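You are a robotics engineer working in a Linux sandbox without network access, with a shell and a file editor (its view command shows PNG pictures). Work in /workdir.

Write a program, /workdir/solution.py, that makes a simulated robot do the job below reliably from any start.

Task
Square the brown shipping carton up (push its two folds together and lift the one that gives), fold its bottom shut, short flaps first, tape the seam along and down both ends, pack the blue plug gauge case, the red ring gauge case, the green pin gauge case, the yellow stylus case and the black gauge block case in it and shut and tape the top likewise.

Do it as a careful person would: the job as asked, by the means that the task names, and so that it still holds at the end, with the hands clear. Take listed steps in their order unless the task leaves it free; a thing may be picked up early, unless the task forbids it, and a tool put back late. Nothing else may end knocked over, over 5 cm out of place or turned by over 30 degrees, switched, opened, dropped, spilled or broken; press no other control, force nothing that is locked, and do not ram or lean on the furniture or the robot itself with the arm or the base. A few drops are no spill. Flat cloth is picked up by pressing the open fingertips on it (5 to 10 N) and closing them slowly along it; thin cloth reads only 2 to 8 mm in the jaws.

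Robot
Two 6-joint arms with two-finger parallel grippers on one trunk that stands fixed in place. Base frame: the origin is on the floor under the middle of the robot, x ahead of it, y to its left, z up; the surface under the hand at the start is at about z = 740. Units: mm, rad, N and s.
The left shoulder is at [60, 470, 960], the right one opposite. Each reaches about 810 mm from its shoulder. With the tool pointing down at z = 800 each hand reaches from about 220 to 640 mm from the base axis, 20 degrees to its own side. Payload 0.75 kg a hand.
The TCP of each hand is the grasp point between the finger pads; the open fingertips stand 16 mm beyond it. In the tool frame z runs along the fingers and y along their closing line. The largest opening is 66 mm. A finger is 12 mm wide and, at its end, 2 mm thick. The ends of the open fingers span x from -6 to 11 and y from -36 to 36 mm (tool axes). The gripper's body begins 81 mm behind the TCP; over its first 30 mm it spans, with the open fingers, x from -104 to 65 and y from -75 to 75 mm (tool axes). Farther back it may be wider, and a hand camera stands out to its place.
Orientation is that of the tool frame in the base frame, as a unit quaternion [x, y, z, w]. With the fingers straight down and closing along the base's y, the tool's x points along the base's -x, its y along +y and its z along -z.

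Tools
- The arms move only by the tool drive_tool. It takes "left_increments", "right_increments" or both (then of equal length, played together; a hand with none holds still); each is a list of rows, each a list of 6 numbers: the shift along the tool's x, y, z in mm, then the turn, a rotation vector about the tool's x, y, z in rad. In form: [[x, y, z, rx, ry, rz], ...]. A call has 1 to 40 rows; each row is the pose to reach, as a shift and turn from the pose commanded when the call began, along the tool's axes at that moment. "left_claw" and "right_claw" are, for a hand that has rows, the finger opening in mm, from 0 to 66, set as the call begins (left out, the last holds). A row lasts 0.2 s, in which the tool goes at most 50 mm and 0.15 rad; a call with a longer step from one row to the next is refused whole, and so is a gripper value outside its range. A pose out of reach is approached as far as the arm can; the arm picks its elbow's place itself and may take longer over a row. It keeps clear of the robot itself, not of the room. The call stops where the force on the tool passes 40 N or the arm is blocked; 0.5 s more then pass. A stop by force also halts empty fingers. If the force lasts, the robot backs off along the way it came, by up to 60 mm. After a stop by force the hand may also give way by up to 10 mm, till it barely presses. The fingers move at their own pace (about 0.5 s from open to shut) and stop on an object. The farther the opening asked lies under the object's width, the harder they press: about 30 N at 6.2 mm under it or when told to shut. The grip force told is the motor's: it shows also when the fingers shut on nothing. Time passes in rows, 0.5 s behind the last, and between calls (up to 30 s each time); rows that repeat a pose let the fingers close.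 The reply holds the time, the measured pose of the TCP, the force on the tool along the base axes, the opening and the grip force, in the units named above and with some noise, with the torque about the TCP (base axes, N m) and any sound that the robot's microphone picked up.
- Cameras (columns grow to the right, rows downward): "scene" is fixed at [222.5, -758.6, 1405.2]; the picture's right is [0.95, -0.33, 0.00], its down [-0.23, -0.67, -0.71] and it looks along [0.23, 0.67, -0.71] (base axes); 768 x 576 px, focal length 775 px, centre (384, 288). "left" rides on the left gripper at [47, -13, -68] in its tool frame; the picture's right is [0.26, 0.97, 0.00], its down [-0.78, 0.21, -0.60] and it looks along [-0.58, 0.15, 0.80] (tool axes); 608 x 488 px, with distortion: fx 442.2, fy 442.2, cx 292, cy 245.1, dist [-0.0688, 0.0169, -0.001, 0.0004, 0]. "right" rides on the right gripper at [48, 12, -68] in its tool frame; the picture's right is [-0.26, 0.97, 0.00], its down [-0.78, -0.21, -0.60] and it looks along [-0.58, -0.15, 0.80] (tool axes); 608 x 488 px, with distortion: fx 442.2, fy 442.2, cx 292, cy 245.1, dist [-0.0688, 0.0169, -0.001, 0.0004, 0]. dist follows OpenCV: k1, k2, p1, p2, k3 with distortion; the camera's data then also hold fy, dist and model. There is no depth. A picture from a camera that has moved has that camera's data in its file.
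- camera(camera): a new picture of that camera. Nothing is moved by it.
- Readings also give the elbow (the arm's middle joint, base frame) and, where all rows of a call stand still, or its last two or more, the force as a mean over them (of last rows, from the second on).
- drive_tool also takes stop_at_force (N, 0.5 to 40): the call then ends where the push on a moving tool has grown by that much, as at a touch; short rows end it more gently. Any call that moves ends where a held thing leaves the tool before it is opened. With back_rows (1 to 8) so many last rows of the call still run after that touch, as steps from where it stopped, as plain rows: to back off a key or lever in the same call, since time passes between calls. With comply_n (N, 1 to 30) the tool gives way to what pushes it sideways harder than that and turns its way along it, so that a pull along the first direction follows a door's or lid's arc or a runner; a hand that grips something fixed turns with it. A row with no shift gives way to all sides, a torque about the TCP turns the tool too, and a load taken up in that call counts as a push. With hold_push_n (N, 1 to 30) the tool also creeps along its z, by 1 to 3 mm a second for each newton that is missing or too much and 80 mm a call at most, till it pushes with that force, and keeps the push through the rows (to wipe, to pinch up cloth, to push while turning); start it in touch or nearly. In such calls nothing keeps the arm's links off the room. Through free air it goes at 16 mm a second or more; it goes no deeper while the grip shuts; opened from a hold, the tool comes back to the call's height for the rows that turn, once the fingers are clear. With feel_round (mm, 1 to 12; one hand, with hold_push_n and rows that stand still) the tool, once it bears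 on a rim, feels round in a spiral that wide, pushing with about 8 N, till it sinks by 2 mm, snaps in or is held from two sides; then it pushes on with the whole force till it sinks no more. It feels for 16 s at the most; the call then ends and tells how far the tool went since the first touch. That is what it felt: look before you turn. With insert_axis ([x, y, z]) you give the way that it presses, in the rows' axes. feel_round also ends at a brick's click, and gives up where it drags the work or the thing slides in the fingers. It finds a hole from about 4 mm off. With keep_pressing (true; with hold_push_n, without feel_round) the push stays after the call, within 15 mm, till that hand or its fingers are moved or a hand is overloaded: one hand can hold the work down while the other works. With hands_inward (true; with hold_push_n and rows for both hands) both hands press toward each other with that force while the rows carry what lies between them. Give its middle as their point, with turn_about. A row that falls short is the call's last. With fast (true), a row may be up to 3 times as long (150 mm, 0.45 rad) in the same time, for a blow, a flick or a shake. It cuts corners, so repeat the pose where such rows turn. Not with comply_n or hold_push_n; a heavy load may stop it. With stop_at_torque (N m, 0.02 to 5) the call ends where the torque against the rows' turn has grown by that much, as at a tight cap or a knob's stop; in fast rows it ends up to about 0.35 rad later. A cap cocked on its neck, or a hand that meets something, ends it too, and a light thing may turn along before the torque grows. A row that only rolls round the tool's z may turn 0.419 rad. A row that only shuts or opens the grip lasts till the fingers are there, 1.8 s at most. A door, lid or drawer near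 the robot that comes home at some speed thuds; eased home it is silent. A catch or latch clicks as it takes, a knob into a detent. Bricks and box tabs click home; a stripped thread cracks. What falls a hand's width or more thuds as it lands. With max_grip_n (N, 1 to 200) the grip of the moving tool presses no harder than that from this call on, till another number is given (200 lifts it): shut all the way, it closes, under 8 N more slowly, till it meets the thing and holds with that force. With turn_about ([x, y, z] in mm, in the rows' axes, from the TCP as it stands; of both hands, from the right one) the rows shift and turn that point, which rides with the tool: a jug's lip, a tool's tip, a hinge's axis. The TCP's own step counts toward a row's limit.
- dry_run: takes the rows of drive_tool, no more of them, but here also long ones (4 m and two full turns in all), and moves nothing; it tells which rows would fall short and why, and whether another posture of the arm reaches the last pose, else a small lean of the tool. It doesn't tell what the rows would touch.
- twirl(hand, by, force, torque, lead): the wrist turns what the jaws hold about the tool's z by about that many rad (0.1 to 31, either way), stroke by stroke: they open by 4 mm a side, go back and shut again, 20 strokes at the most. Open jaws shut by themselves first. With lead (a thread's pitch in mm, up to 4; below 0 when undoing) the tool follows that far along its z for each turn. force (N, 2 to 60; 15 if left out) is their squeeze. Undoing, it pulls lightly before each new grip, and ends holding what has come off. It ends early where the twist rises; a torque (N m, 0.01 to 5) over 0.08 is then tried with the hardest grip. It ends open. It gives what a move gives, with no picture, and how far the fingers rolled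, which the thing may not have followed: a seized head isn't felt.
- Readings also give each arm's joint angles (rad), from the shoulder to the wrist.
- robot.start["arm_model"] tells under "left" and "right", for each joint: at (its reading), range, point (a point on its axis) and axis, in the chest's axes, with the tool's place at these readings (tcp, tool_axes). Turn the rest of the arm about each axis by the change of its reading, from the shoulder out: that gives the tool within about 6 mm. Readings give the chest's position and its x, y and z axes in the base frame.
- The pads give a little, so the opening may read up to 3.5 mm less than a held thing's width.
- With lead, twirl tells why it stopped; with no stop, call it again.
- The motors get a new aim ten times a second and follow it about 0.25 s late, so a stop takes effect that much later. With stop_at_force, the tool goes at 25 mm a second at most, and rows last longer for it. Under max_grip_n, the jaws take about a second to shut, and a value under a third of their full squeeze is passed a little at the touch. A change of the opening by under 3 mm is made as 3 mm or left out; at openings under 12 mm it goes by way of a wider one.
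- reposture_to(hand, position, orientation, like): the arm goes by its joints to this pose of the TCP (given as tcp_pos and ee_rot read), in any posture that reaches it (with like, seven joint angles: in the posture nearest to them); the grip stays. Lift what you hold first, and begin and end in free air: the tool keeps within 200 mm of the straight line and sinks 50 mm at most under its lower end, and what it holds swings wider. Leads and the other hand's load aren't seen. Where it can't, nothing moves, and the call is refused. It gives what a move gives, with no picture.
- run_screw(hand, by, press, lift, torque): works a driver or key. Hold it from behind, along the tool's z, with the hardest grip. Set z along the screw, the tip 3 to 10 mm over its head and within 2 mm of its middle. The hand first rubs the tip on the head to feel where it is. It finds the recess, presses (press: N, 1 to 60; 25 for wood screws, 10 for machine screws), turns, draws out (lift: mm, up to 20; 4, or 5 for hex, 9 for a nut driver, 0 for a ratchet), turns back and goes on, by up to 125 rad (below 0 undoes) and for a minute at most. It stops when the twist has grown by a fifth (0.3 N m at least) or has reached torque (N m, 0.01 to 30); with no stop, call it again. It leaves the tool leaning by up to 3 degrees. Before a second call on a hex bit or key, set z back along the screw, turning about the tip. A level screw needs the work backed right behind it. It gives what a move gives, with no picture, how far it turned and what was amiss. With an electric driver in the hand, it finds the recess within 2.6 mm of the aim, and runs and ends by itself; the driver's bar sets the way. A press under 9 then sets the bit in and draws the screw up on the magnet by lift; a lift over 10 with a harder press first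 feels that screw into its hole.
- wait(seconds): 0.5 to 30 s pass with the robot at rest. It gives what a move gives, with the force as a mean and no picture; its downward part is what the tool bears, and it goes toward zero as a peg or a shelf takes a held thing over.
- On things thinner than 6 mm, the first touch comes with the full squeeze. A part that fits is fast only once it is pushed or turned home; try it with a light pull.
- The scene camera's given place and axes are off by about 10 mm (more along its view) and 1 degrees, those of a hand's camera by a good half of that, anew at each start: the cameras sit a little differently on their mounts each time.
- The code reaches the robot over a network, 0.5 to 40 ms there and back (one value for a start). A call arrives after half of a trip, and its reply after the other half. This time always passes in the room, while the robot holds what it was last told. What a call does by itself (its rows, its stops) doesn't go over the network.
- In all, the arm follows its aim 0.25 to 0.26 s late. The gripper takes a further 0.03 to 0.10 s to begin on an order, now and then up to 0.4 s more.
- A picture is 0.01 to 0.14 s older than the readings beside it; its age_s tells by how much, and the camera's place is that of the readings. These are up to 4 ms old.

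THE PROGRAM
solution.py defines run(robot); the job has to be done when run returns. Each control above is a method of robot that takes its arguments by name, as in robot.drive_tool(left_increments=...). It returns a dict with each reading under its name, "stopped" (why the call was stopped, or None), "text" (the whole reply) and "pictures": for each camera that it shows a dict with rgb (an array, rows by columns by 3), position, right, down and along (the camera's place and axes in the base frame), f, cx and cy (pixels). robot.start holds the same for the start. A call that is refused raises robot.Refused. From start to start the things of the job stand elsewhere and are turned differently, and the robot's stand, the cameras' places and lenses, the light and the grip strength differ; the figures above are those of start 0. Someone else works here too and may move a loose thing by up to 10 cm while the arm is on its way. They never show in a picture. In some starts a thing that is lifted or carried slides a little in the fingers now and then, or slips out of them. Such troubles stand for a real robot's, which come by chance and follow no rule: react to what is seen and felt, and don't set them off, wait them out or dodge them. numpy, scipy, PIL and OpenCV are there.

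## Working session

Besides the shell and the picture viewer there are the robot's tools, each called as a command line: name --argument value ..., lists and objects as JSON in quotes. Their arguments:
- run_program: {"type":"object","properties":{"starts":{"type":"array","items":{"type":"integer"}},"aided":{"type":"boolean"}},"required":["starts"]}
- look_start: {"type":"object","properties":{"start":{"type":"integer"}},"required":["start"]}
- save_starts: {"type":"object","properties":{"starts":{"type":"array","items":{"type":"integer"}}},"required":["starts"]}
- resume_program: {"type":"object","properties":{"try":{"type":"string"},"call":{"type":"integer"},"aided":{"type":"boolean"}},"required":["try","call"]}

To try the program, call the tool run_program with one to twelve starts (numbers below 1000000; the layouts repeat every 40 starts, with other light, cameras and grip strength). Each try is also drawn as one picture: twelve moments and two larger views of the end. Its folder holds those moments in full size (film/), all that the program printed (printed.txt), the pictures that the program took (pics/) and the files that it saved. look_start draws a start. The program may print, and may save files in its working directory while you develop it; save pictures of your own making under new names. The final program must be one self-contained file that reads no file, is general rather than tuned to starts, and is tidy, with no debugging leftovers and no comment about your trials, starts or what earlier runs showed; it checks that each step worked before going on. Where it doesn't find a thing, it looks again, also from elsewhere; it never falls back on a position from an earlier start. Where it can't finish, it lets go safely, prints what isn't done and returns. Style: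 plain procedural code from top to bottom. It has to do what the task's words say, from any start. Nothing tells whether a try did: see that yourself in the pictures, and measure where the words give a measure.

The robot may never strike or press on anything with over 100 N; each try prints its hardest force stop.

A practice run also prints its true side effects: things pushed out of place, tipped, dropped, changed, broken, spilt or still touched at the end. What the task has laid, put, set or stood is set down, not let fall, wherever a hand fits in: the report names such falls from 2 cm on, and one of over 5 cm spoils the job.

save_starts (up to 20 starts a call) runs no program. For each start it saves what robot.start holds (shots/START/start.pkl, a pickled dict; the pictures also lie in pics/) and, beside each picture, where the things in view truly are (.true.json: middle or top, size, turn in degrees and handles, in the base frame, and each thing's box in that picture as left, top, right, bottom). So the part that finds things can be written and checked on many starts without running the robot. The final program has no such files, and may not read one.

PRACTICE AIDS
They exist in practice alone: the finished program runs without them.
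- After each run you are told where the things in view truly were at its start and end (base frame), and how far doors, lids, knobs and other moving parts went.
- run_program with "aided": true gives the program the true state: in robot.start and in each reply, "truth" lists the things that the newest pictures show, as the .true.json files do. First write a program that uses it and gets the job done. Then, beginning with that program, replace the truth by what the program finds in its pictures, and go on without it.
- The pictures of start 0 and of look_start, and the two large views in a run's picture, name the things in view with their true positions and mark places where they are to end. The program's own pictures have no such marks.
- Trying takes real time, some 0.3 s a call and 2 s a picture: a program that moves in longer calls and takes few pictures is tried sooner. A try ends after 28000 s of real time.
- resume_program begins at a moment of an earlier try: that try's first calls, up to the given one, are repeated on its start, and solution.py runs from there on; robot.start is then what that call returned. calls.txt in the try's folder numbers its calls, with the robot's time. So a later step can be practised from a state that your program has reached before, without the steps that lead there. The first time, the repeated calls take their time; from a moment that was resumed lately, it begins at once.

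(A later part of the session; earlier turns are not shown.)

```bash
cd /workdir; ls; wc -l dev/*.py; cat dev/mo.py
```

```text
dev
last.sh
old
pics
pr.sh
runs
shots
solution.py
start0
t.sh
tmp
x.sh
y.sh
z.sh
  108 dev/aid.py
   19 dev/cam.py
    6 dev/head.py
   93 dev/hx.py
  620 dev/job.py
   47 dev/kin.py
  141 dev/lib.py
  343 dev/mo.py
   22 dev/off.py
  338 dev/see.py
  272 dev/ways.py
 2009 total
import numpy as np
from scipy.spatial.transform import Rotation

X, Y, Z = np.eye(3)
rad = np.radians
HANDS = ('left', 'right')
SIDE = {'left': -1.0, 'right': 1.0}
SHOULDER = {'left': np.array([60., 470., 960.]), 'right': np.array([60., -470., 960.])}
UPPER, FORE, WRIST = np.hypot(60, 300), 300., 199.8
BEND = np.arctan2(60, 300)
LIMITS = np.array([[-3.0, 3.0], [-1.77, 1.19], [0.1, 3.05], [-3.0, 3.0], [0.2, 2.16], [-3.0, 3.0]])
FLANGE = np.array([[0, 0, 1.], [0, 1, 0], [-1, 0, 0]])
STIFFNESS = np.array([165., 200., 330., 70., 130., 16.])
SAG = np.array([0, 0.0027, 0.0014, 0.007, 0.004, 0])
FRICTION = np.array([0.003, 0.0072, 0.0075, 0.003, 0.004, 0.003])
GEARING = np.array([0.0003, 0.0015, 0.0002, 0.0005, 0.0005, 0])
HAND_BALLS = [[0, -55, -92, 26], [0, 55, -92, 26], [0, 0, -95, 36], [60, -15, -68, 16], [60, 15, -68, 16], [60, 0, -90, 28],
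              [-55, 0, -117, 33], [-88, 0, -117, 33], [0, 0, -145, 42], [0, 0, -200, 48]]
PIVOT = np.array([0, 0, 11.5])
S = {}


class Trouble(Exception):
    pass


def check(fine, complaint):
    if not fine:
        raise Trouble(complaint)


def unit(v):
    v = np.asarray(v, float)
    return v / np.linalg.norm(v)


def mat(r):
    return Rotation.from_rotvec(r).as_matrix()


def rot(axis, angle):
    x, y, z = unit(axis)
    K = np.array([[0, -z, y], [z, 0, -x], [-y, x, 0]])
    return np.eye(3) + np.sin(angle) * K + (1 - np.cos(angle)) * K @ K


def rotvec(R):
    return Rotation.from_matrix(R).as_rotvec()


def frame(z, x):
    z = unit(z)
    x = unit(np.asarray(x, float) - np.dot(x, z) * z)
    return np.column_stack([x, np.cross(z, x), z])


def chain(hand, q):
    s, (foot, G) = SIDE[hand], S[hand]['foot']
    A = G @ rot(Z, s * q[0])
    elbow = foot + A @ rot(Y, q[1]) @ [60., 0, 300.]
    B = A @ rot(Y, q[1] + q[2] - np.pi / 2)
    wrist = elbow + B[:, 0] * FORE
    C = B @ rot(X, s * q[3])
    D = C @ rot(Y, q[4])
    R = D @ rot(X, s * q[5]) @ FLANGE
    points = np.array([foot, foot, elbow, wrist, wrist, wrist])
    axes = np.array([s * G[:, 2], A[:, 1], A[:, 1], s * B[:, 0], C[:, 1], s * D[:, 0]])
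    return wrist + R[:, 2] * WRIST, R, points, axes


def fk(hand, q):
    return chain(hand, q)[:2]


def ik(hand, p, R):
    s, (foot, G) = SIDE[hand], S[hand]['foot']
    w = (np.asarray(p) - R[:, 2] * WRIST - foot) @ G
    d = min(np.linalg.norm(w), UPPER + FORE - 0.001)
    q1 = np.arctan2(w[1], w[0])
    q2 = np.arctan2(np.hypot(w[0], w[1]), w[2]) - np.arccos((UPPER**2 + d * d - FORE**2) / (2 * UPPER * d)) - BEND
    q3 = np.pi - np.arccos((UPPER**2 + FORE**2 - d * d) / (2 * UPPER * FORE)) + BEND
    M = (G @ rot(Z, q1) @ rot(Y, q2 + q3 - np.pi / 2)).T @ R @ FLANGE.T
    return np.array([s * q1, q2, q3, s * np.arctan2(M[1, 0], -M[2, 0]), np.arccos(np.clip(M[0, 0], -1, 1)),
                     s * np.arctan2(M[0, 1], M[0, 2])])


def spare_reach(hand, p, R):
    return UPPER + FORE - 2 - np.linalg.norm(p - R[:, 2] * WRIST - S[hand]['foot'][0])


def margin(hand, p, R):
    """How many mm of reach an arm has to spare in a pose; 0.01 rad to a joint's limit counts as 1 mm."""
    q = ik(hand, p, R) - S[hand]['offset']
    return min(100 * (q - LIMITS[:, 0]).min(), 100 * (LIMITS[:, 1] - q).min(), spare_reach(hand, p, R))


def reachable(hand, p, R, push=(0, 0, 0)):
    """This pose, leaned a few degrees about the tip if the arm falls short of it."""
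    tip = p + R @ S[hand]['tip']
    for _ in range(24):
        if spare_reach(hand, p, R) < 0:
            R = rot(np.cross(p - R[:, 2] * WRIST - tip, SHOULDER[hand] - tip), rad(0.5)) @ R
            p = tip - R @ S[hand]['tip']
    return p, R, np.asarray(push, float)


def torques(points, axes, at, force):
    return np.sum(np.cross((at - points) / 1000, force) * axes, axis=1)


def weight_torques(hand, q):
    p, R, points, axes = chain(hand, q)
    g = torques(points, axes, points[3] + 100 * R[:, 2], 9.8 * Z)
    g[:3] += torques(points, axes, (points[2] + points[3]) / 2, 7.8 * Z)[:3]
    g[:2] += torques(points, axes, (points[0] + points[2]) / 2, 9.8 * Z)[:2]
    return g


def call(name, **arguments):
    try:
        reply = getattr(S['robot'], name)(**arguments)
    except S['robot'].Refused as refusal:
        raise Trouble(str(refusal))
    S['now'].update(reply)
    S['heard'] += str(reply.get('heard', ''))
    return reply


def width(hand):
    return S['now'][hand + '_gripper_width']


def reading(hand):
    return np.array(S['now'][hand + '_tcp_pos'], float), Rotation.from_quat(S['now'][hand + '_ee_rot']).as_matrix()


def joints(hand):
    (p, R), (foot, G) = reading(hand), S[hand]['foot']
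    return ik(hand, foot + G @ (p - SHOULDER[hand]), G @ R) + S[hand]['offset']


def pose(hand):
    return fk(hand, joints(hand))


def goal(hand):
    return fk(hand, S[hand]['q'])


def restart(hand):
    """Commands the arm to stay where it is, so that its commanded pose is known again."""
    S[hand].update(q=joints(hand), slip=np.zeros(6), trim=np.zeros(6))
    p, R = S[hand]['sent'] = command(hand, S[hand]['q'], np.zeros(3))
    call('reposture_to', hand=hand, position=p.tolist(), orientation=Rotation.from_matrix(R).as_quat().tolist(),
         like=list(S['now'][hand + '_joint angles']))


def command(hand, q, push):
    """The pose to send so that the soft, rubbing joints come to q while the tool pushes with this force."""
    arm = S[hand]
    arm['slip'] = np.clip(arm['slip'] + (q - arm['q']) / 0.004, -1, 1)
    arm['q'], arm['push'] = q, push
    p, R, points, axes = chain(hand, q)
    load = torques(points, axes, p + R @ arm['tip'], push) + torques(points, axes, p + R @ arm['load'][1], arm['load'][0] * Z)
    g = weight_torques(hand, q)
    give = load / STIFFNESS + SAG * g + (FRICTION + GEARING * np.abs(g + load)) * arm['slip']
    (p, R), (foot, G) = fk(hand, q - arm['offset'] + give + arm['trim']), arm['foot']
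    return SHOULDER[hand] + (p - foot) @ G, G.T @ R


def play(tracks, **options):
    """tracks: for each hand a list of (joint angles, push), one for each row."""
    poses = {h: [S[h]['sent']] for h in tracks}
    for row in zip(*tracks.values()):
        steps = {h: (*poses[h][-1], *command(h, *aim)) for h, aim in zip(tracks, row)}
        n = int(max(max(np.linalg.norm(p1 - p0) / 48, np.linalg.norm(rotvec(R1 @ R0.T)) / 0.145) for p0, R0, p1, R1 in steps.values())) + 1
        for h, (p0, R0, p1, R1) in steps.items():
            poses[h] += [(p0 + t * (p1 - p0), mat(t * rotvec(R1 @ R0.T)) @ R0) for t in np.arange(1, n + 1) / n]
    for first in range(1, len(poses[h]), 40):
        arguments = dict(options)
        for hand, way in poses.items():
            p0, R0 = way[first - 1]
            arguments[hand + '_increments'] = [np.r_[R0.T @ (p - p0), rotvec(R0.T @ R)].tolist() for p, R in way[first:first + 40]]
            S[hand]['sent'] = way[first:first + 40][-1]
        stopped = call('drive_tool', **arguments)['stopped']
        if stopped:
            for hand in tracks:
                restart(hand)
            raise Trouble(stopped)


def move(left=None, right=None, speed=25., turn=0.1, hold=0, by_joints=False, **options):
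    """Takes the hands through lists of (position, axes) or (position, axes, push)."""
    ways = {h: [(*goal(h), S[h]['push'])] + [reachable(h, *pose) for pose in way] for h, way in (('left', left), ('right', right)) if way}
    if any(spare_reach(h, *pose[:2]) < -2 for h in ways for pose in ways[h]):
        raise Trouble('an arm does not reach that far')
    tracks = {h: [] for h in ways}
    for i in range(len(next(iter(ways.values()))) - 1):
        def between(h, t):
            (p0, R0, f0), (p1, R1, f1) = ways[h][i:i + 2]
            if by_joints:
                return (1 - t) * ik(h, p0, R0) + t * ik(h, p1, R1), f0 + t * (f1 - f0)
            return ik(h, p0 + t * (p1 - p0), mat(t * rotvec(R1 @ R0.T)) @ R0), f0 + t * (f1 - f0)
        need = 0
        for h in ways:
            P = [fk(h, between(h, t)[0]) for t in np.linspace(0, 1, 7)]
            need = max(need, np.linalg.norm(ways[h][i + 1][2] - ways[h][i][2]) / 6,
                       *[6 * max(np.linalg.norm(b[0] - a[0]) / speed, np.linalg.norm(rotvec(b[1] @ a[1].T)) / turn) for a, b in zip(P, P[1:])])
        n = int(need) + 1
        for h in ways:
            tracks[h] += [between(h, (j + 1) / n) for j in range(n)]
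    for h, track in tracks.items():
        Q = np.array([q for q, _ in track])
        within = np.clip(Q, *(LIMITS + [-0.03, 0.02]).T + S[h]['offset'])
        check(max(map(length, Q, within)) < 25 and np.abs(np.diff([S[h]['q'], *Q], axis=0)).max() < 1, f'the {h} arm cannot go there')
        track[:] = [(q, push) for q, (_, push) in zip(within, track)]
        track += track[-1:] * hold
    play(tracks, **options)


def settle(*hands, within=1.5):
    for _ in range(3):
        off = [h for h in hands if np.linalg.norm(np.subtract(*[p + R @ S[h]['tip'] for p, R in (pose(h), goal(h))])) > within]
        if not off:
            return
        for h in off:
            miss = S[h]['q'] - joints(h)
            short = miss * S[h]['slip'] > 0
            S[h]['trim'] = S[h]['trim'] + np.clip(miss, -0.02, 0.02) * np.where(short, 1, 0.5)
            S[h]['slip'] = np.where(np.abs(miss) > 0.002, np.sign(miss), S[h]['slip'])
        play({h: [(S[h]['q'], S[h]['push'])] for h in off})


def balls(hand, q, opening, held=()):
    """Spheres (x, y, z, radius) that wrap the hand, its load and the forearm."""
    p, R, points, _ = chain(hand, q)
    local = np.array([[2, s * (opening / 2 + out), z, r] for s in (-1, 1) for out, z, r in ((2, 8, 9), (8, -20, 17), (12, -50, 22))]
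                     + HAND_BALLS + list(held), float)
    forearm = [np.r_[points[3] + t * (points[2] - points[3]), 45] for t in (0.25, 0.5, 0.75, 1)]
    return np.vstack([np.c_[p + local[:, :3] @ R.T, local[:, 3]], forearm])


def distances(points, skip=()):
    """From each point to each of the boxes that wrap the known things."""
    boxes = [box for name, boxes in S['things'].items() if name not in skip for box in boxes]
    centres, axes, halves = (np.array(column) for column in zip(*boxes))
    d = np.abs(np.einsum('nbi,bij->nbj', points[:, None] - centres, axes)) - halves
    return np.linalg.norm(np.maximum(d, 0), axis=2) + np.minimum(d.max(axis=2), 0)


def gaps(hand, q, opening):
    """From each sphere of an arm to each sphere of the other arm and to each known thing."""
    B, other = balls(hand, q, opening, S[hand]['held']), S['other arm']
    return np.hstack([np.linalg.norm(B[:, None, :3] - other[:, :3], axis=2) - other[:, 3], distances(B[:, :3])]) - B[:, 3:]


def mind_other(hand):
    other = HANDS[hand == 'left']
    S['other arm'] = balls(other, S[other]['q'], width(other), S[other]['held'])


def room(ways, opening=66, skip=('carton', 'table')):
    """Yields how many mm the arms have to spare along these ways."""
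    poses = [(hand, *pose[:2]) for hand, way in ways.items() for pose in way]
    for hand, p, R in poses:
        yield margin(hand, p, R)
    for hand, p, R in poses:
        B = balls(hand, ik(hand, p, R), opening)
        yield (distances(B[:, :3], skip) - B[:, 3:]).min()


def choose(options, rooms, enough=15):
    """Of (cost, option) pairs the option that is best by its least room minus its cost."""
    best, chosen = -np.inf, None
    for cost, option in sorted(options, key=lambda pair: pair[0]):
        least = enough
        if least - cost <= best:
            break
        for spare in rooms(option):
            least = min(least, spare)
            if least < 0 or least - cost <= best:
                break
        else:
            best, chosen = least - cost, option
    return chosen


def length(a, b):
    """About how many mm an arm sweeps between two postures."""
    return np.abs((b - a) * [450, 450, 350, 120, 220, 90]).sum()


def travel(hand, to, opening=None, **options):
    """Takes one hand to a pose round everything that is known to stand in the way."""
    mind_other(hand)
    if opening is not None:
        options[hand + '_claw'] = opening
    first, last, opening = S[hand]['q'], ik(hand, *reachable(hand, *to)[:2]), max(width(hand), opening or 0)
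    need = np.minimum(np.minimum(gaps(hand, first, opening), gaps(hand, last, opening)) - 4, 25)

    def free(a, b):
        steps = np.linspace(0, 1, int(length(a, b) / 30) + 3)[1:]
        return all((gaps(hand, a + t * (b - a), opening) >= need).all() for t in steps[np.argsort(np.abs(steps - 0.5))])

    rng = np.random.default_rng(0)
    nodes, ways = [first], [[]]
    ends, backs = [last], [[last]]
    way = [last] if free(first, last) else None
    for spread in np.repeat([0.15, 0.3, 0.5, 0.8], 4):
        if way:
            break
        tries = first + rng.uniform(-0.1, 1.1, (25, 1)) * (last - first) + rng.normal(size=(25, 6)) * spread - [0, spread / 2, 0, 0, 0, 0]
        for q in sorted(np.clip(tries, LIMITS[:, 0] + [0.1, 0.1, 0.4, 0.1, 0.1, 0.1], LIMITS[:, 1] - 0.1), key=lambda q: length(first, q) + length(q, last)):
            if (gaps(hand, q, opening) < need).any():
                continue
            i, j = (next((k for k in np.argsort([length(n, q) for n in tree])[:3] if free(tree[k], q)), None) for tree in (nodes, ends))
            if i is not None and j is not None:
                way = ways[i] + [q] + backs[j]
                break
            if i is not None:
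                nodes.append(q), ways.append(ways[i] + [q])
            if j is not None:
                ends.append(q), backs.append([q] + backs[j])
    if not way:
        raise Trouble(f'no free way for the {hand} arm')
    move(**{hand: [fk(hand, q) for q in way]}, by_joints=True, **{'speed': 40, 'turn': 0.14, **options})


def trust(hand, errors):
    """Takes on the errors of the joint readings (6), of the camera's mount (3 + 3) and of the arm's foot (3 + 2)."""
    S[hand].update(offset=errors[:6], mount=(errors[6:9], mat(errors[9:12])), foot=(SHOULDER[hand] + errors[12:15], mat([*errors[15:], 0])))


def carry(hand, tip=(2, 0, 16), load=(0, PIVOT), held=(), undo=None):
    """Notes a hand's working point, the weight and middle of its load, the spheres that wrap this, and how to set it down again."""
    S[hand].update(tip=np.array(tip, float), load=load, held=list(held), undo=undo)


def begin(robot):
    S.update(robot=robot, now=dict(robot.start), things={}, heard='', tries=0, left={}, right={})
    for hand in HANDS:
        carry(hand)
        trust(hand, np.zeros(17))
```

```bash
cd /workdir; cat dev/see.py
```

```text
import cv2
from scipy.ndimage import map_coordinates
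from scipy.optimize import least_squares
from scipy.sparse import coo_matrix
from scipy.sparse.csgraph import connected_components
from mo import *

TABLE = 740.
LEVELS = np.array([TABLE, TABLE + 12.8])
HEIGHTS = dict(side=TABLE + 83.5, flaps=TABLE + 131, bottom=TABLE + 52.3)
CASES = dict(blue=(90, 36, 28), red=(48, 48, 30), green=(52, 48, 32), yellow=(75, 36, 26), black=(50, 40, 28))
ANY = (-180, 180)
COLOURS = dict(brown=((38, 72), (0.19, 9), (0.15, 9)), red=((-25, 22), (0.25, 9), (0.15, 9)), yellow=((69, 105), (0.25, 9), (0.2, 9)),
               green=((120, 180), (0.15, 9), (0.12, 9)), blue=((-150, -105), (0.22, 9), (0.15, 9)), black=(ANY, (0, 0.15), (0.62, 9)),
               grey=(ANY, (0, 0.25), (0.2, 0.68)), white=(ANY, (0, 0.12), (0.7, 9)))


def snap(hand):
    picture = call('camera', camera=hand)['pictures'][hand]
    p, R = reading(hand)
    axes = Rotation.from_matrix(np.column_stack([picture['right'], picture['down'], picture['along']])).as_matrix()
    return aim(dict(hand=hand, rgb=picture['rgb'], q=joints(hand) - S[hand]['offset'], mount=(R.T @ (picture['position'] - p), R.T @ axes),
                    focal=np.array([picture['f'], picture['fy']]), centre=np.array([picture['cx'], picture['cy']]), dist=picture['dist']))


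def learn_camera(hand, views):
    """Which pixels the fingers leave clear, and which colour the bare table has in this camera."""
    pictures = np.array([v['rgb'] for v in views if v['hand'] == hand])
    pixels = pictures[:, ::8, ::8].reshape(-1, 3).astype(np.float32)
    pixels = pixels[pixels.max(axis=1) < 250]
    pixels = pixels[pixels[:, 2] > np.percentile(pixels[:, 2], 75)]
    S[hand].update(clear=cv2.erode(np.uint8(np.sort(pictures.max(axis=3), axis=0)[-2] > 90) * 255, np.ones((7, 7))),
                   white=np.median(pixels / pixels[:, 1:2], axis=0), lens=next(v['mount'] for v in views if v['hand'] == hand))


def aim(view):
    arm = S[view['hand']]
    p, R = fk(view['hand'], view['q'] + arm['offset'])
    view['eye'], view['axes'] = p + R @ (view['mount'][0] + arm['mount'][0]), R @ view['mount'][1] @ arm['mount'][1]
    return view


def project(view, points):
    c = (np.asarray(points) - view['eye']) @ view['axes']
    n = c[..., :2] / np.maximum(c[..., 2:], 1)
    r = np.minimum((n * n).sum(axis=-1, keepdims=True), 2)
    k1, k2, p1, p2, _ = view['dist']
    return (n * (1 + r * (k1 + r * k2) + 2 * (n @ [p2, p1])[..., None]) + r * [p2, p1]) * view['focal'] + view['centre']


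def sample(view, image, points):
    pixels = project(view, points).astype(np.float32)
    return cv2.remap(image, pixels[..., 0], pixels[..., 1], cv2.INTER_LINEAR)


def grid(low, high, step, z):
    x, y = np.meshgrid(np.arange(low[0], high[0], step), np.arange(low[1], high[1], step), indexing='ij')
    return np.dstack([x, y, np.full_like(x, z)])


def features(view):
    """Distinct spots of a picture as seen from above: their places on the table, rays in the camera's axes, and looks."""
    middle = view['eye'] + view['axes'][:, 2] * (TABLE - view['eye'][2]) / view['axes'][2, 2]
    points = grid(middle - 350, middle + 350, 0.7, TABLE + 5)
    grey = cv2.GaussianBlur(cv2.cvtColor(view['rgb'], cv2.COLOR_RGB2GRAY), (0, 0), 0.6)
    inside = cv2.erode(sample(view, S[view['hand']]['clear'], points), np.ones((9, 9)))
    spots, looks = cv2.SIFT_create(1500, contrastThreshold=0.012).detectAndCompute(sample(view, grey, points), inside)
    places = points[0, 0] + np.array([[s.pt[1], s.pt[0], 0] for s in spots]) * 0.7
    rays = (places - view['eye']) @ view['axes']
    return places, rays / np.linalg.norm(rays, axis=1, keepdims=True), looks


def matches(views):
    """For all spots their view and ray; the pairs of spots that look alike; and which pairs lie in one plane."""
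    found = [features(v) for v in views]
    first = np.cumsum([0] + [len(f[0]) for f in found])
    pairs, flat = [], []
    for i, (places, _, looks) in enumerate(found):
        for j in range(i):
            alike = np.array([(a.queryIdx, a.trainIdx) for a, b in cv2.BFMatcher().knnMatch(looks, found[j][2], k=2)
                              if a.distance < 0.78 * b.distance and np.linalg.norm(places[a.queryIdx] - found[j][0][a.trainIdx]) < 160])
            if len(alike) >= 12:
                good = cv2.findHomography(places[alike[:, 0], :2], found[j][0][alike[:, 1], :2], cv2.RANSAC, 4.0)[1].ravel() > 0
                pairs += list(alike + first[[i, j]])
                flat += list(good & (good.sum() >= 10))
    return np.repeat(np.arange(len(views)), np.diff(first)), np.vstack([f[1] for f in found]), np.array(pairs), np.array(flat)


def triangulate(views, seen, rays, spot):
    """The points that the rays meet in, and by how many pixels each ray misses its point."""
    eyes = np.array([v['eye'] for v in views])[seen]
    rays = np.einsum('nij,nj->ni', np.array([v['axes'] for v in views])[seen], rays)
    across = np.eye(3) - rays[:, :, None] * rays[:, None]
    gather = coo_matrix((np.ones(len(spot)), (spot, np.arange(len(spot))))).tocsr()
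    points = np.linalg.solve((gather @ across.reshape(-1, 9)).reshape(-1, 3, 3) + 1e-9 * np.eye(3),
                             (gather @ np.einsum('nij,nj->ni', across, eyes))[..., None])[..., 0]
    d = points[spot] - eyes
    return points, np.cross(rays, d) / np.linalg.norm(d, axis=1, keepdims=True) * views[0]['focal'][0]


def calibrate(views):
    """Finds the errors of both arms that make all views agree."""
    spread = np.array([0.04] * 6 + [6.] * 3 + [0.01] * 3 + [3.] * 3 + [0.006] * 2)
    seen, rays, pairs, good = matches(views)
    x = np.zeros(34)

    def meet(x, sightings):
        for hand, errors in zip(HANDS, x.reshape(2, 17) * spread):
            trust(hand, errors)
        return triangulate([aim(v) for v in views], *sightings)

    def misses(x):
        points, miss = meet(x, sightings)
        return np.r_[(miss * weight[spot, None]).ravel(), (points[:, 2] - level) * pull, x * 0.7]

    for scales in ((30, 10, 4, 2), (2, 1.2, 1, 1)):
        spot = connected_components(coo_matrix((np.ones(good.sum()), pairs[good].T), shape=(len(seen),) * 2))[1]
        keep = np.bincount(spot)[spot] >= 3
        spot = np.unique(spot[keep], return_inverse=True)[1]
        sightings = seen[keep], rays[keep], spot
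        for scale in scales:
            points, miss = meet(x, sightings)
            worst = np.zeros(len(points))
            np.maximum.at(worst, spot, np.linalg.norm(miss, axis=1))
            weight = 1 / np.sqrt(1 + (worst / scale) ** 4)
            off = points[:, 2, None] - LEVELS
            off -= max(np.arange(-7, 7, 0.25), key=lambda dz: weight @ np.exp(-((off - dz) / 1.5) ** 2).sum(axis=1))
            level = LEVELS[np.abs(off).argmin(axis=1)]
            pull = 0.25 * weight * (np.abs(off).min(axis=1) < 1.8) * (scale < 2)
            x = least_squares(misses, x, max_nfev=3).x
        miss = meet(x, (seen[pairs].ravel(), rays[pairs].reshape(-1, 3), np.repeat(np.arange(len(pairs)), 2)))[1]
        good = np.linalg.norm(miss[::2], axis=1) < 0.9
    if np.mean(worst < 2) < 0.6:
        raise Trouble('the pictures do not agree with each other')
    meet(x, sightings)


def tints(view):
    """Hue in degrees, colourfulness and lightness of each pixel, with the bare table as white."""
    if 'tints' not in view:
        rgb = cv2.GaussianBlur(view['rgb'].astype(np.float32), (0, 0), 0.9) / S[view['hand']]['white']
        a, b = np.log((rgb[..., 0] + 8) / (rgb[..., 1] + 8)), np.log((rgb[..., 1] + 8) / (rgb[..., 2] + 8))
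        light = rgb.max(axis=2)
        view['tints'] = np.degrees(np.arctan2(b, a)), np.hypot(a, b), light / max(np.percentile(light, 97), 190)
    return view['tints']


def filled(mask):
    return cv2.drawContours(mask, cv2.findContours(mask, cv2.RETR_EXTERNAL, cv2.CHAIN_APPROX_SIMPLE)[0], -1, 1, -1)


def patch(view, colour):
    """Where a picture shows this colour, and where it can be told at all."""
    hue, strength, light = tints(view)
    hues, strengths, lights = COLOURS[colour]
    mask = np.uint8((hue >= hues[0]) & (hue <= hues[1]) & (strength >= strengths[0]) & (strength <= strengths[1]) & (light >= lights[0]) & (light <= lights[1]))
    known = S[view['hand']]['clear'] // 255 if colour in ('black', 'grey', 'white') else np.uint8((light > 0.36) | (mask > 0))
    mask = cv2.morphologyEx(cv2.morphologyEx(mask & known, cv2.MORPH_OPEN, np.ones((2, 2))), cv2.MORPH_CLOSE, np.ones((5, 5)))
    if colour == 'black':
        mask = dark_labels(mask, np.uint8((strength < 0.15) & (light < 0.58)))
    elif colour not in ('brown', 'white'):
        mask = filled(mask)
    return mask, cv2.erode(cv2.morphologyEx(known | mask, cv2.MORPH_OPEN, np.ones((5, 5))), np.ones((7, 7)), borderValue=0)


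def dark_labels(white, dark):
    """The white labels that have a dark, colourless rim: the black case is known by its label."""
    labels = np.zeros_like(white)
    for outline in cv2.findContours(white, cv2.RETR_LIST, cv2.CHAIN_APPROX_SIMPLE)[0]:
        if 100 < cv2.contourArea(outline) < 15000:
            label = cv2.fillConvexPoly(np.zeros_like(white), cv2.convexHull(outline), 1)
            if white[label > 0].mean() > 0.5 and dark[cv2.dilate(label, np.ones((7, 7))) > cv2.dilate(label, np.ones((3, 3)))].mean() > 0.85:
                labels |= label
    return labels


def overview(views, colour, points):
    """For points in the room, the share of the views in which they have this colour."""
    votes = sum(sample(v, np.float32(np.dstack([m * k, k])), points) for v in views for m, k in [patch(v, colour)])
    return votes[..., 0] / np.maximum(votes[..., 1], 0.9)


def block(centre, axes, half):
    corners = np.array([[-1, -1], [1, -1], [1, 1], [-1, 1], ])
    return [centre + (np.insert(corners, k, s, axis=1) * half) @ axes.T for k in range(3) for s in (-1, 1)]


def rims(faces, n=12):
    """Points all round the rim of each face."""
    return np.array([f if len(f) > 4 else (f[:, None] + (np.roll(f, -1, axis=0) - f)[:, None] * np.arange(n)[:, None] / n).reshape(-1, 3) for f in faces])


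def search(share, points, shape, yaws):
    """The place and turn at which a shape, seen from above, covers a colour best and has none of it round about."""
    step = points[1, 0, 0] - points[0, 0, 0]
    best = []
    for yaw in yaws:
        outline = rims(shape([0, 0, yaw]))[..., 1::-1] / step
        n = int(np.abs(outline).max()) + 8
        inside = np.zeros((2 * n + 1, 2 * n + 1), np.float32)
        for face in outline:
            cv2.fillPoly(inside, [np.int32(np.round(face + n))], 1)
        around = cv2.dilate(inside, np.ones((13, 13))) - cv2.dilate(inside, np.ones((3, 3)))
        score = cv2.filter2D(np.float32(share), -1, inside / inside.sum() - around / around.sum(), borderType=cv2.BORDER_CONSTANT)
        best.append((score.max(), *points.reshape(-1, 3)[score.argmax(), :2], yaw))
    return np.array(max(best)[1:]), max(best)[0]


def fit(views, colour, shape, guess, spread, reach=25):
    """Moves a shape till its outline lies on the outline of a colour. Returns its figures and the share of the outline that agrees."""
    maps = []
    for view in views:
        mask, known = patch(view, colour)
        far = cv2.distanceTransform(1 - (cv2.morphologyEx(mask, cv2.MORPH_GRADIENT, cv2.getStructuringElement(cv2.MORPH_CROSS, (3, 3))) & known), cv2.DIST_L2, 5)
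        maps.append((view, np.minimum(far + 0.5, 200) * (1 - 2. * mask), known))

    def misses(x):
        points = rims(shape(guess + x * spread))
        return np.r_[np.concatenate([map_coordinates(far, project(v, points[on]).T[::-1], order=1, mode='nearest') for (v, far, _), on in zip(maps, chosen)]), x]

    x = np.zeros(len(guess))
    for scale in np.maximum(reach / 2.5 ** np.arange(5), 1.5):
        points, chosen = rims(shape(guess + x * spread)), []
        for view, _, known in maps:
            pixels = np.int32(np.round(project(view, points)))
            drawn = np.zeros_like(known)
            for face in pixels:
                cv2.fillPoly(drawn, [face], 1)
            drawn = filled(cv2.morphologyEx(drawn, cv2.MORPH_CLOSE, np.ones((9, 9))))
            rim = known & (1 - cv2.erode(drawn, np.ones((3, 3))))
            chosen.append(rim[np.clip(pixels[..., 1], 0, len(rim) - 1), np.clip(pixels[..., 0], 0, rim.shape[1] - 1)] > 0)
        if sum(on.sum() for on in chosen) < 12:
            return guess, 0.
        x = least_squares(misses, x, loss='cauchy', f_scale=scale, bounds=(-3, 3), max_nfev=8).x
    return guess + x * spread, np.mean(np.abs(misses(x)[:-len(x)]) < 3)


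def level(x, z):
    return np.array([x[0], x[1], z]), rot(Z, x[2])


def sides(x):
    """The directions away from the robot and to its left, as a thing is turned."""
    return rot(Z, x[2]).T[:2]


def top_of(x):
    return np.r_[x[:2], HEIGHTS[S['rests on']] + 52.3]


def on_seam(views, x):
    """The figures of the shut carton, shifted and turned onto the dark line between its flaps if this shows."""
    w, u = sides(x)
    along, across = np.meshgrid(np.arange(-110., 110), np.arange(-20, 20.1, 0.5))
    reds = [sample(v, np.float32(v['rgb'][..., 0]), top_of(x) + u * along[..., None] + w * across[..., None]) for v in views]
    dark = np.mean([np.clip(1 - red / (np.median(red, axis=0) + 1), 0, 0.3) for red in reds], axis=0)
    score, shift, turn = max((dark[np.int32(40.5 + 2 * (shift - turn * along[0])), np.arange(220)].mean(), shift, turn)
                             for shift in np.arange(-10, 10.1, 0.5) for turn in np.arange(-0.08, 0.081, 0.005))
    dbg('seam', score, shift, np.degrees(turn))
    return x + np.r_[shift * w[:2], turn, np.zeros(5)] * (score > 0.05)


def tape_tint(view, x):
    """How much redder than the board beside it the strip's place is, in steps from the right end over the top to the left end."""
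    w, u = sides(x)
    along, across = np.meshgrid(np.arange(-8.5, 9) * 19.3, np.arange(-44., 45, 2))
    points = top_of(x) + u * np.clip(along, -118.5, 118.5)[..., None] - Z * np.maximum(np.abs(along) - 116, 0)[..., None] + w * across[..., None]
    rgb = sample(view, cv2.GaussianBlur(np.float32(view['rgb']), (0, 0), 1), points) + 4
    red, off = np.log(rgb[..., 0] / rgb[..., 1]), np.abs(across[:, 0])
    return np.median(red[off < 16], axis=0) - np.median(red[off > 31], axis=0)


def carton_faces(middle, axes, shear, upper, lower):
    """Walls and flaps of the carton. The flaps' angles run near, left, far, right."""
    w, u, v = axes.T
    wall = w * np.sin(shear) - u * np.cos(shear)
    corners = [middle + 80 * a * wall + 115 * b * u for a, b in ((-1, -1), (-1, 1), (1, 1), (1, -1))]
    faces = []
    for i, (t, high) in enumerate(zip((u, wall, -u, -wall), (50.5, 47, 50.5, 47))):
        a, b, out = corners[i], corners[(i + 1) % 4], np.cross(v, t)
        faces.append(np.array([a - 3 * t - high * v, b + 3 * t - high * v, b + 3 * t + high * v, a - 3 * t + high * v]) + 3.5 * out)
        for up, angle in ((v, upper[i]), (-v, lower)):
            flap = 80 * (up * np.cos(angle) - out * np.sin(angle))
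            faces.append(np.array([a + t, b - t, b - t + flap, a + t + flap]) + high * up + 1.75 * (out * (1 + np.cos(angle)) + up * np.sin(angle)))
    return faces


def carton_shape(x):
    """x: place, turn, the angle between the walls, and the angles of the four flaps that are being worked on."""
    middle, axes = level(x, HEIGHTS[S['rests on']])
    if S['rests on'] == 'side':
        middle, axes = middle - 80 * (1 - np.sin(x[3])) * Z, axes @ rot(Y, -np.pi / 2)
    return carton_faces(middle, axes, x[3], x[4:], np.pi / 2 * (S['rests on'] == 'bottom'))


def flat_shape(x):
    return carton_shape(np.r_[x, rad(2), np.zeros(4)])


def tray_shape(x):
    return block(*level(x, TABLE + 8), np.array([135, 95, 8]))


def case_shape(colour, floor=TABLE + 4):
    half = np.array(CASES[colour]) / 2
    if colour == 'black':
        return lambda x: block(*level(x, floor + 2 * half[2]), np.array([21, 10.5, 0]))[-1:]
    return lambda x: block(*level(x, floor + half[2]), half)


def gun_faces(origin, axes):
    """The red parts of the tape gun, about the middle of its roll at the height of the handle's middle."""
    a = np.arange(48) * np.pi / 24
    return block(origin + axes @ [-124, -26, 0], axes, np.array([64, 11, 15])) + [origin + np.c_[37 * np.cos(a), 37 * np.sin(a), 27 + 0 * a] @ axes.T]


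def gun_shape(x):
    return gun_faces(*level(x, TABLE + 29))


def held_axes(swing, rock):
    """The gun's axes in the tool's frame, when it has swung about the closing line and rocked between the fingers."""
    return rot(Y, rad(swing)) @ rot(X, rad(rock)) @ np.column_stack([Z, Y, -X])


def held_shape(x):
    """x: swing, the roller's distance along the gun and to its side, and rock."""
    axes = held_axes(x[0], x[3])
    return gun_faces(PIVOT + axes @ [x[1] - 106, 26, x[2]], axes)


def find(views, colour, shape, z, low, high, yaws=range(-90, 90, 6)):
    """Place and turn of a thing that lies between two corners, or None."""
    points = grid((max(low[0], S['edge'] - 140 * (colour == 'brown')), low[1]), high, 2.5, z)
    guess, score = search(overview(views, colour, points), points, shape, rad(yaws))
    x, agrees = fit(views, colour, shape, guess, np.array([15, 15, 0.2]))
    S['dbg'] = score, agrees
    return x if score > 0.25 and agrees > 0.55 else None
```

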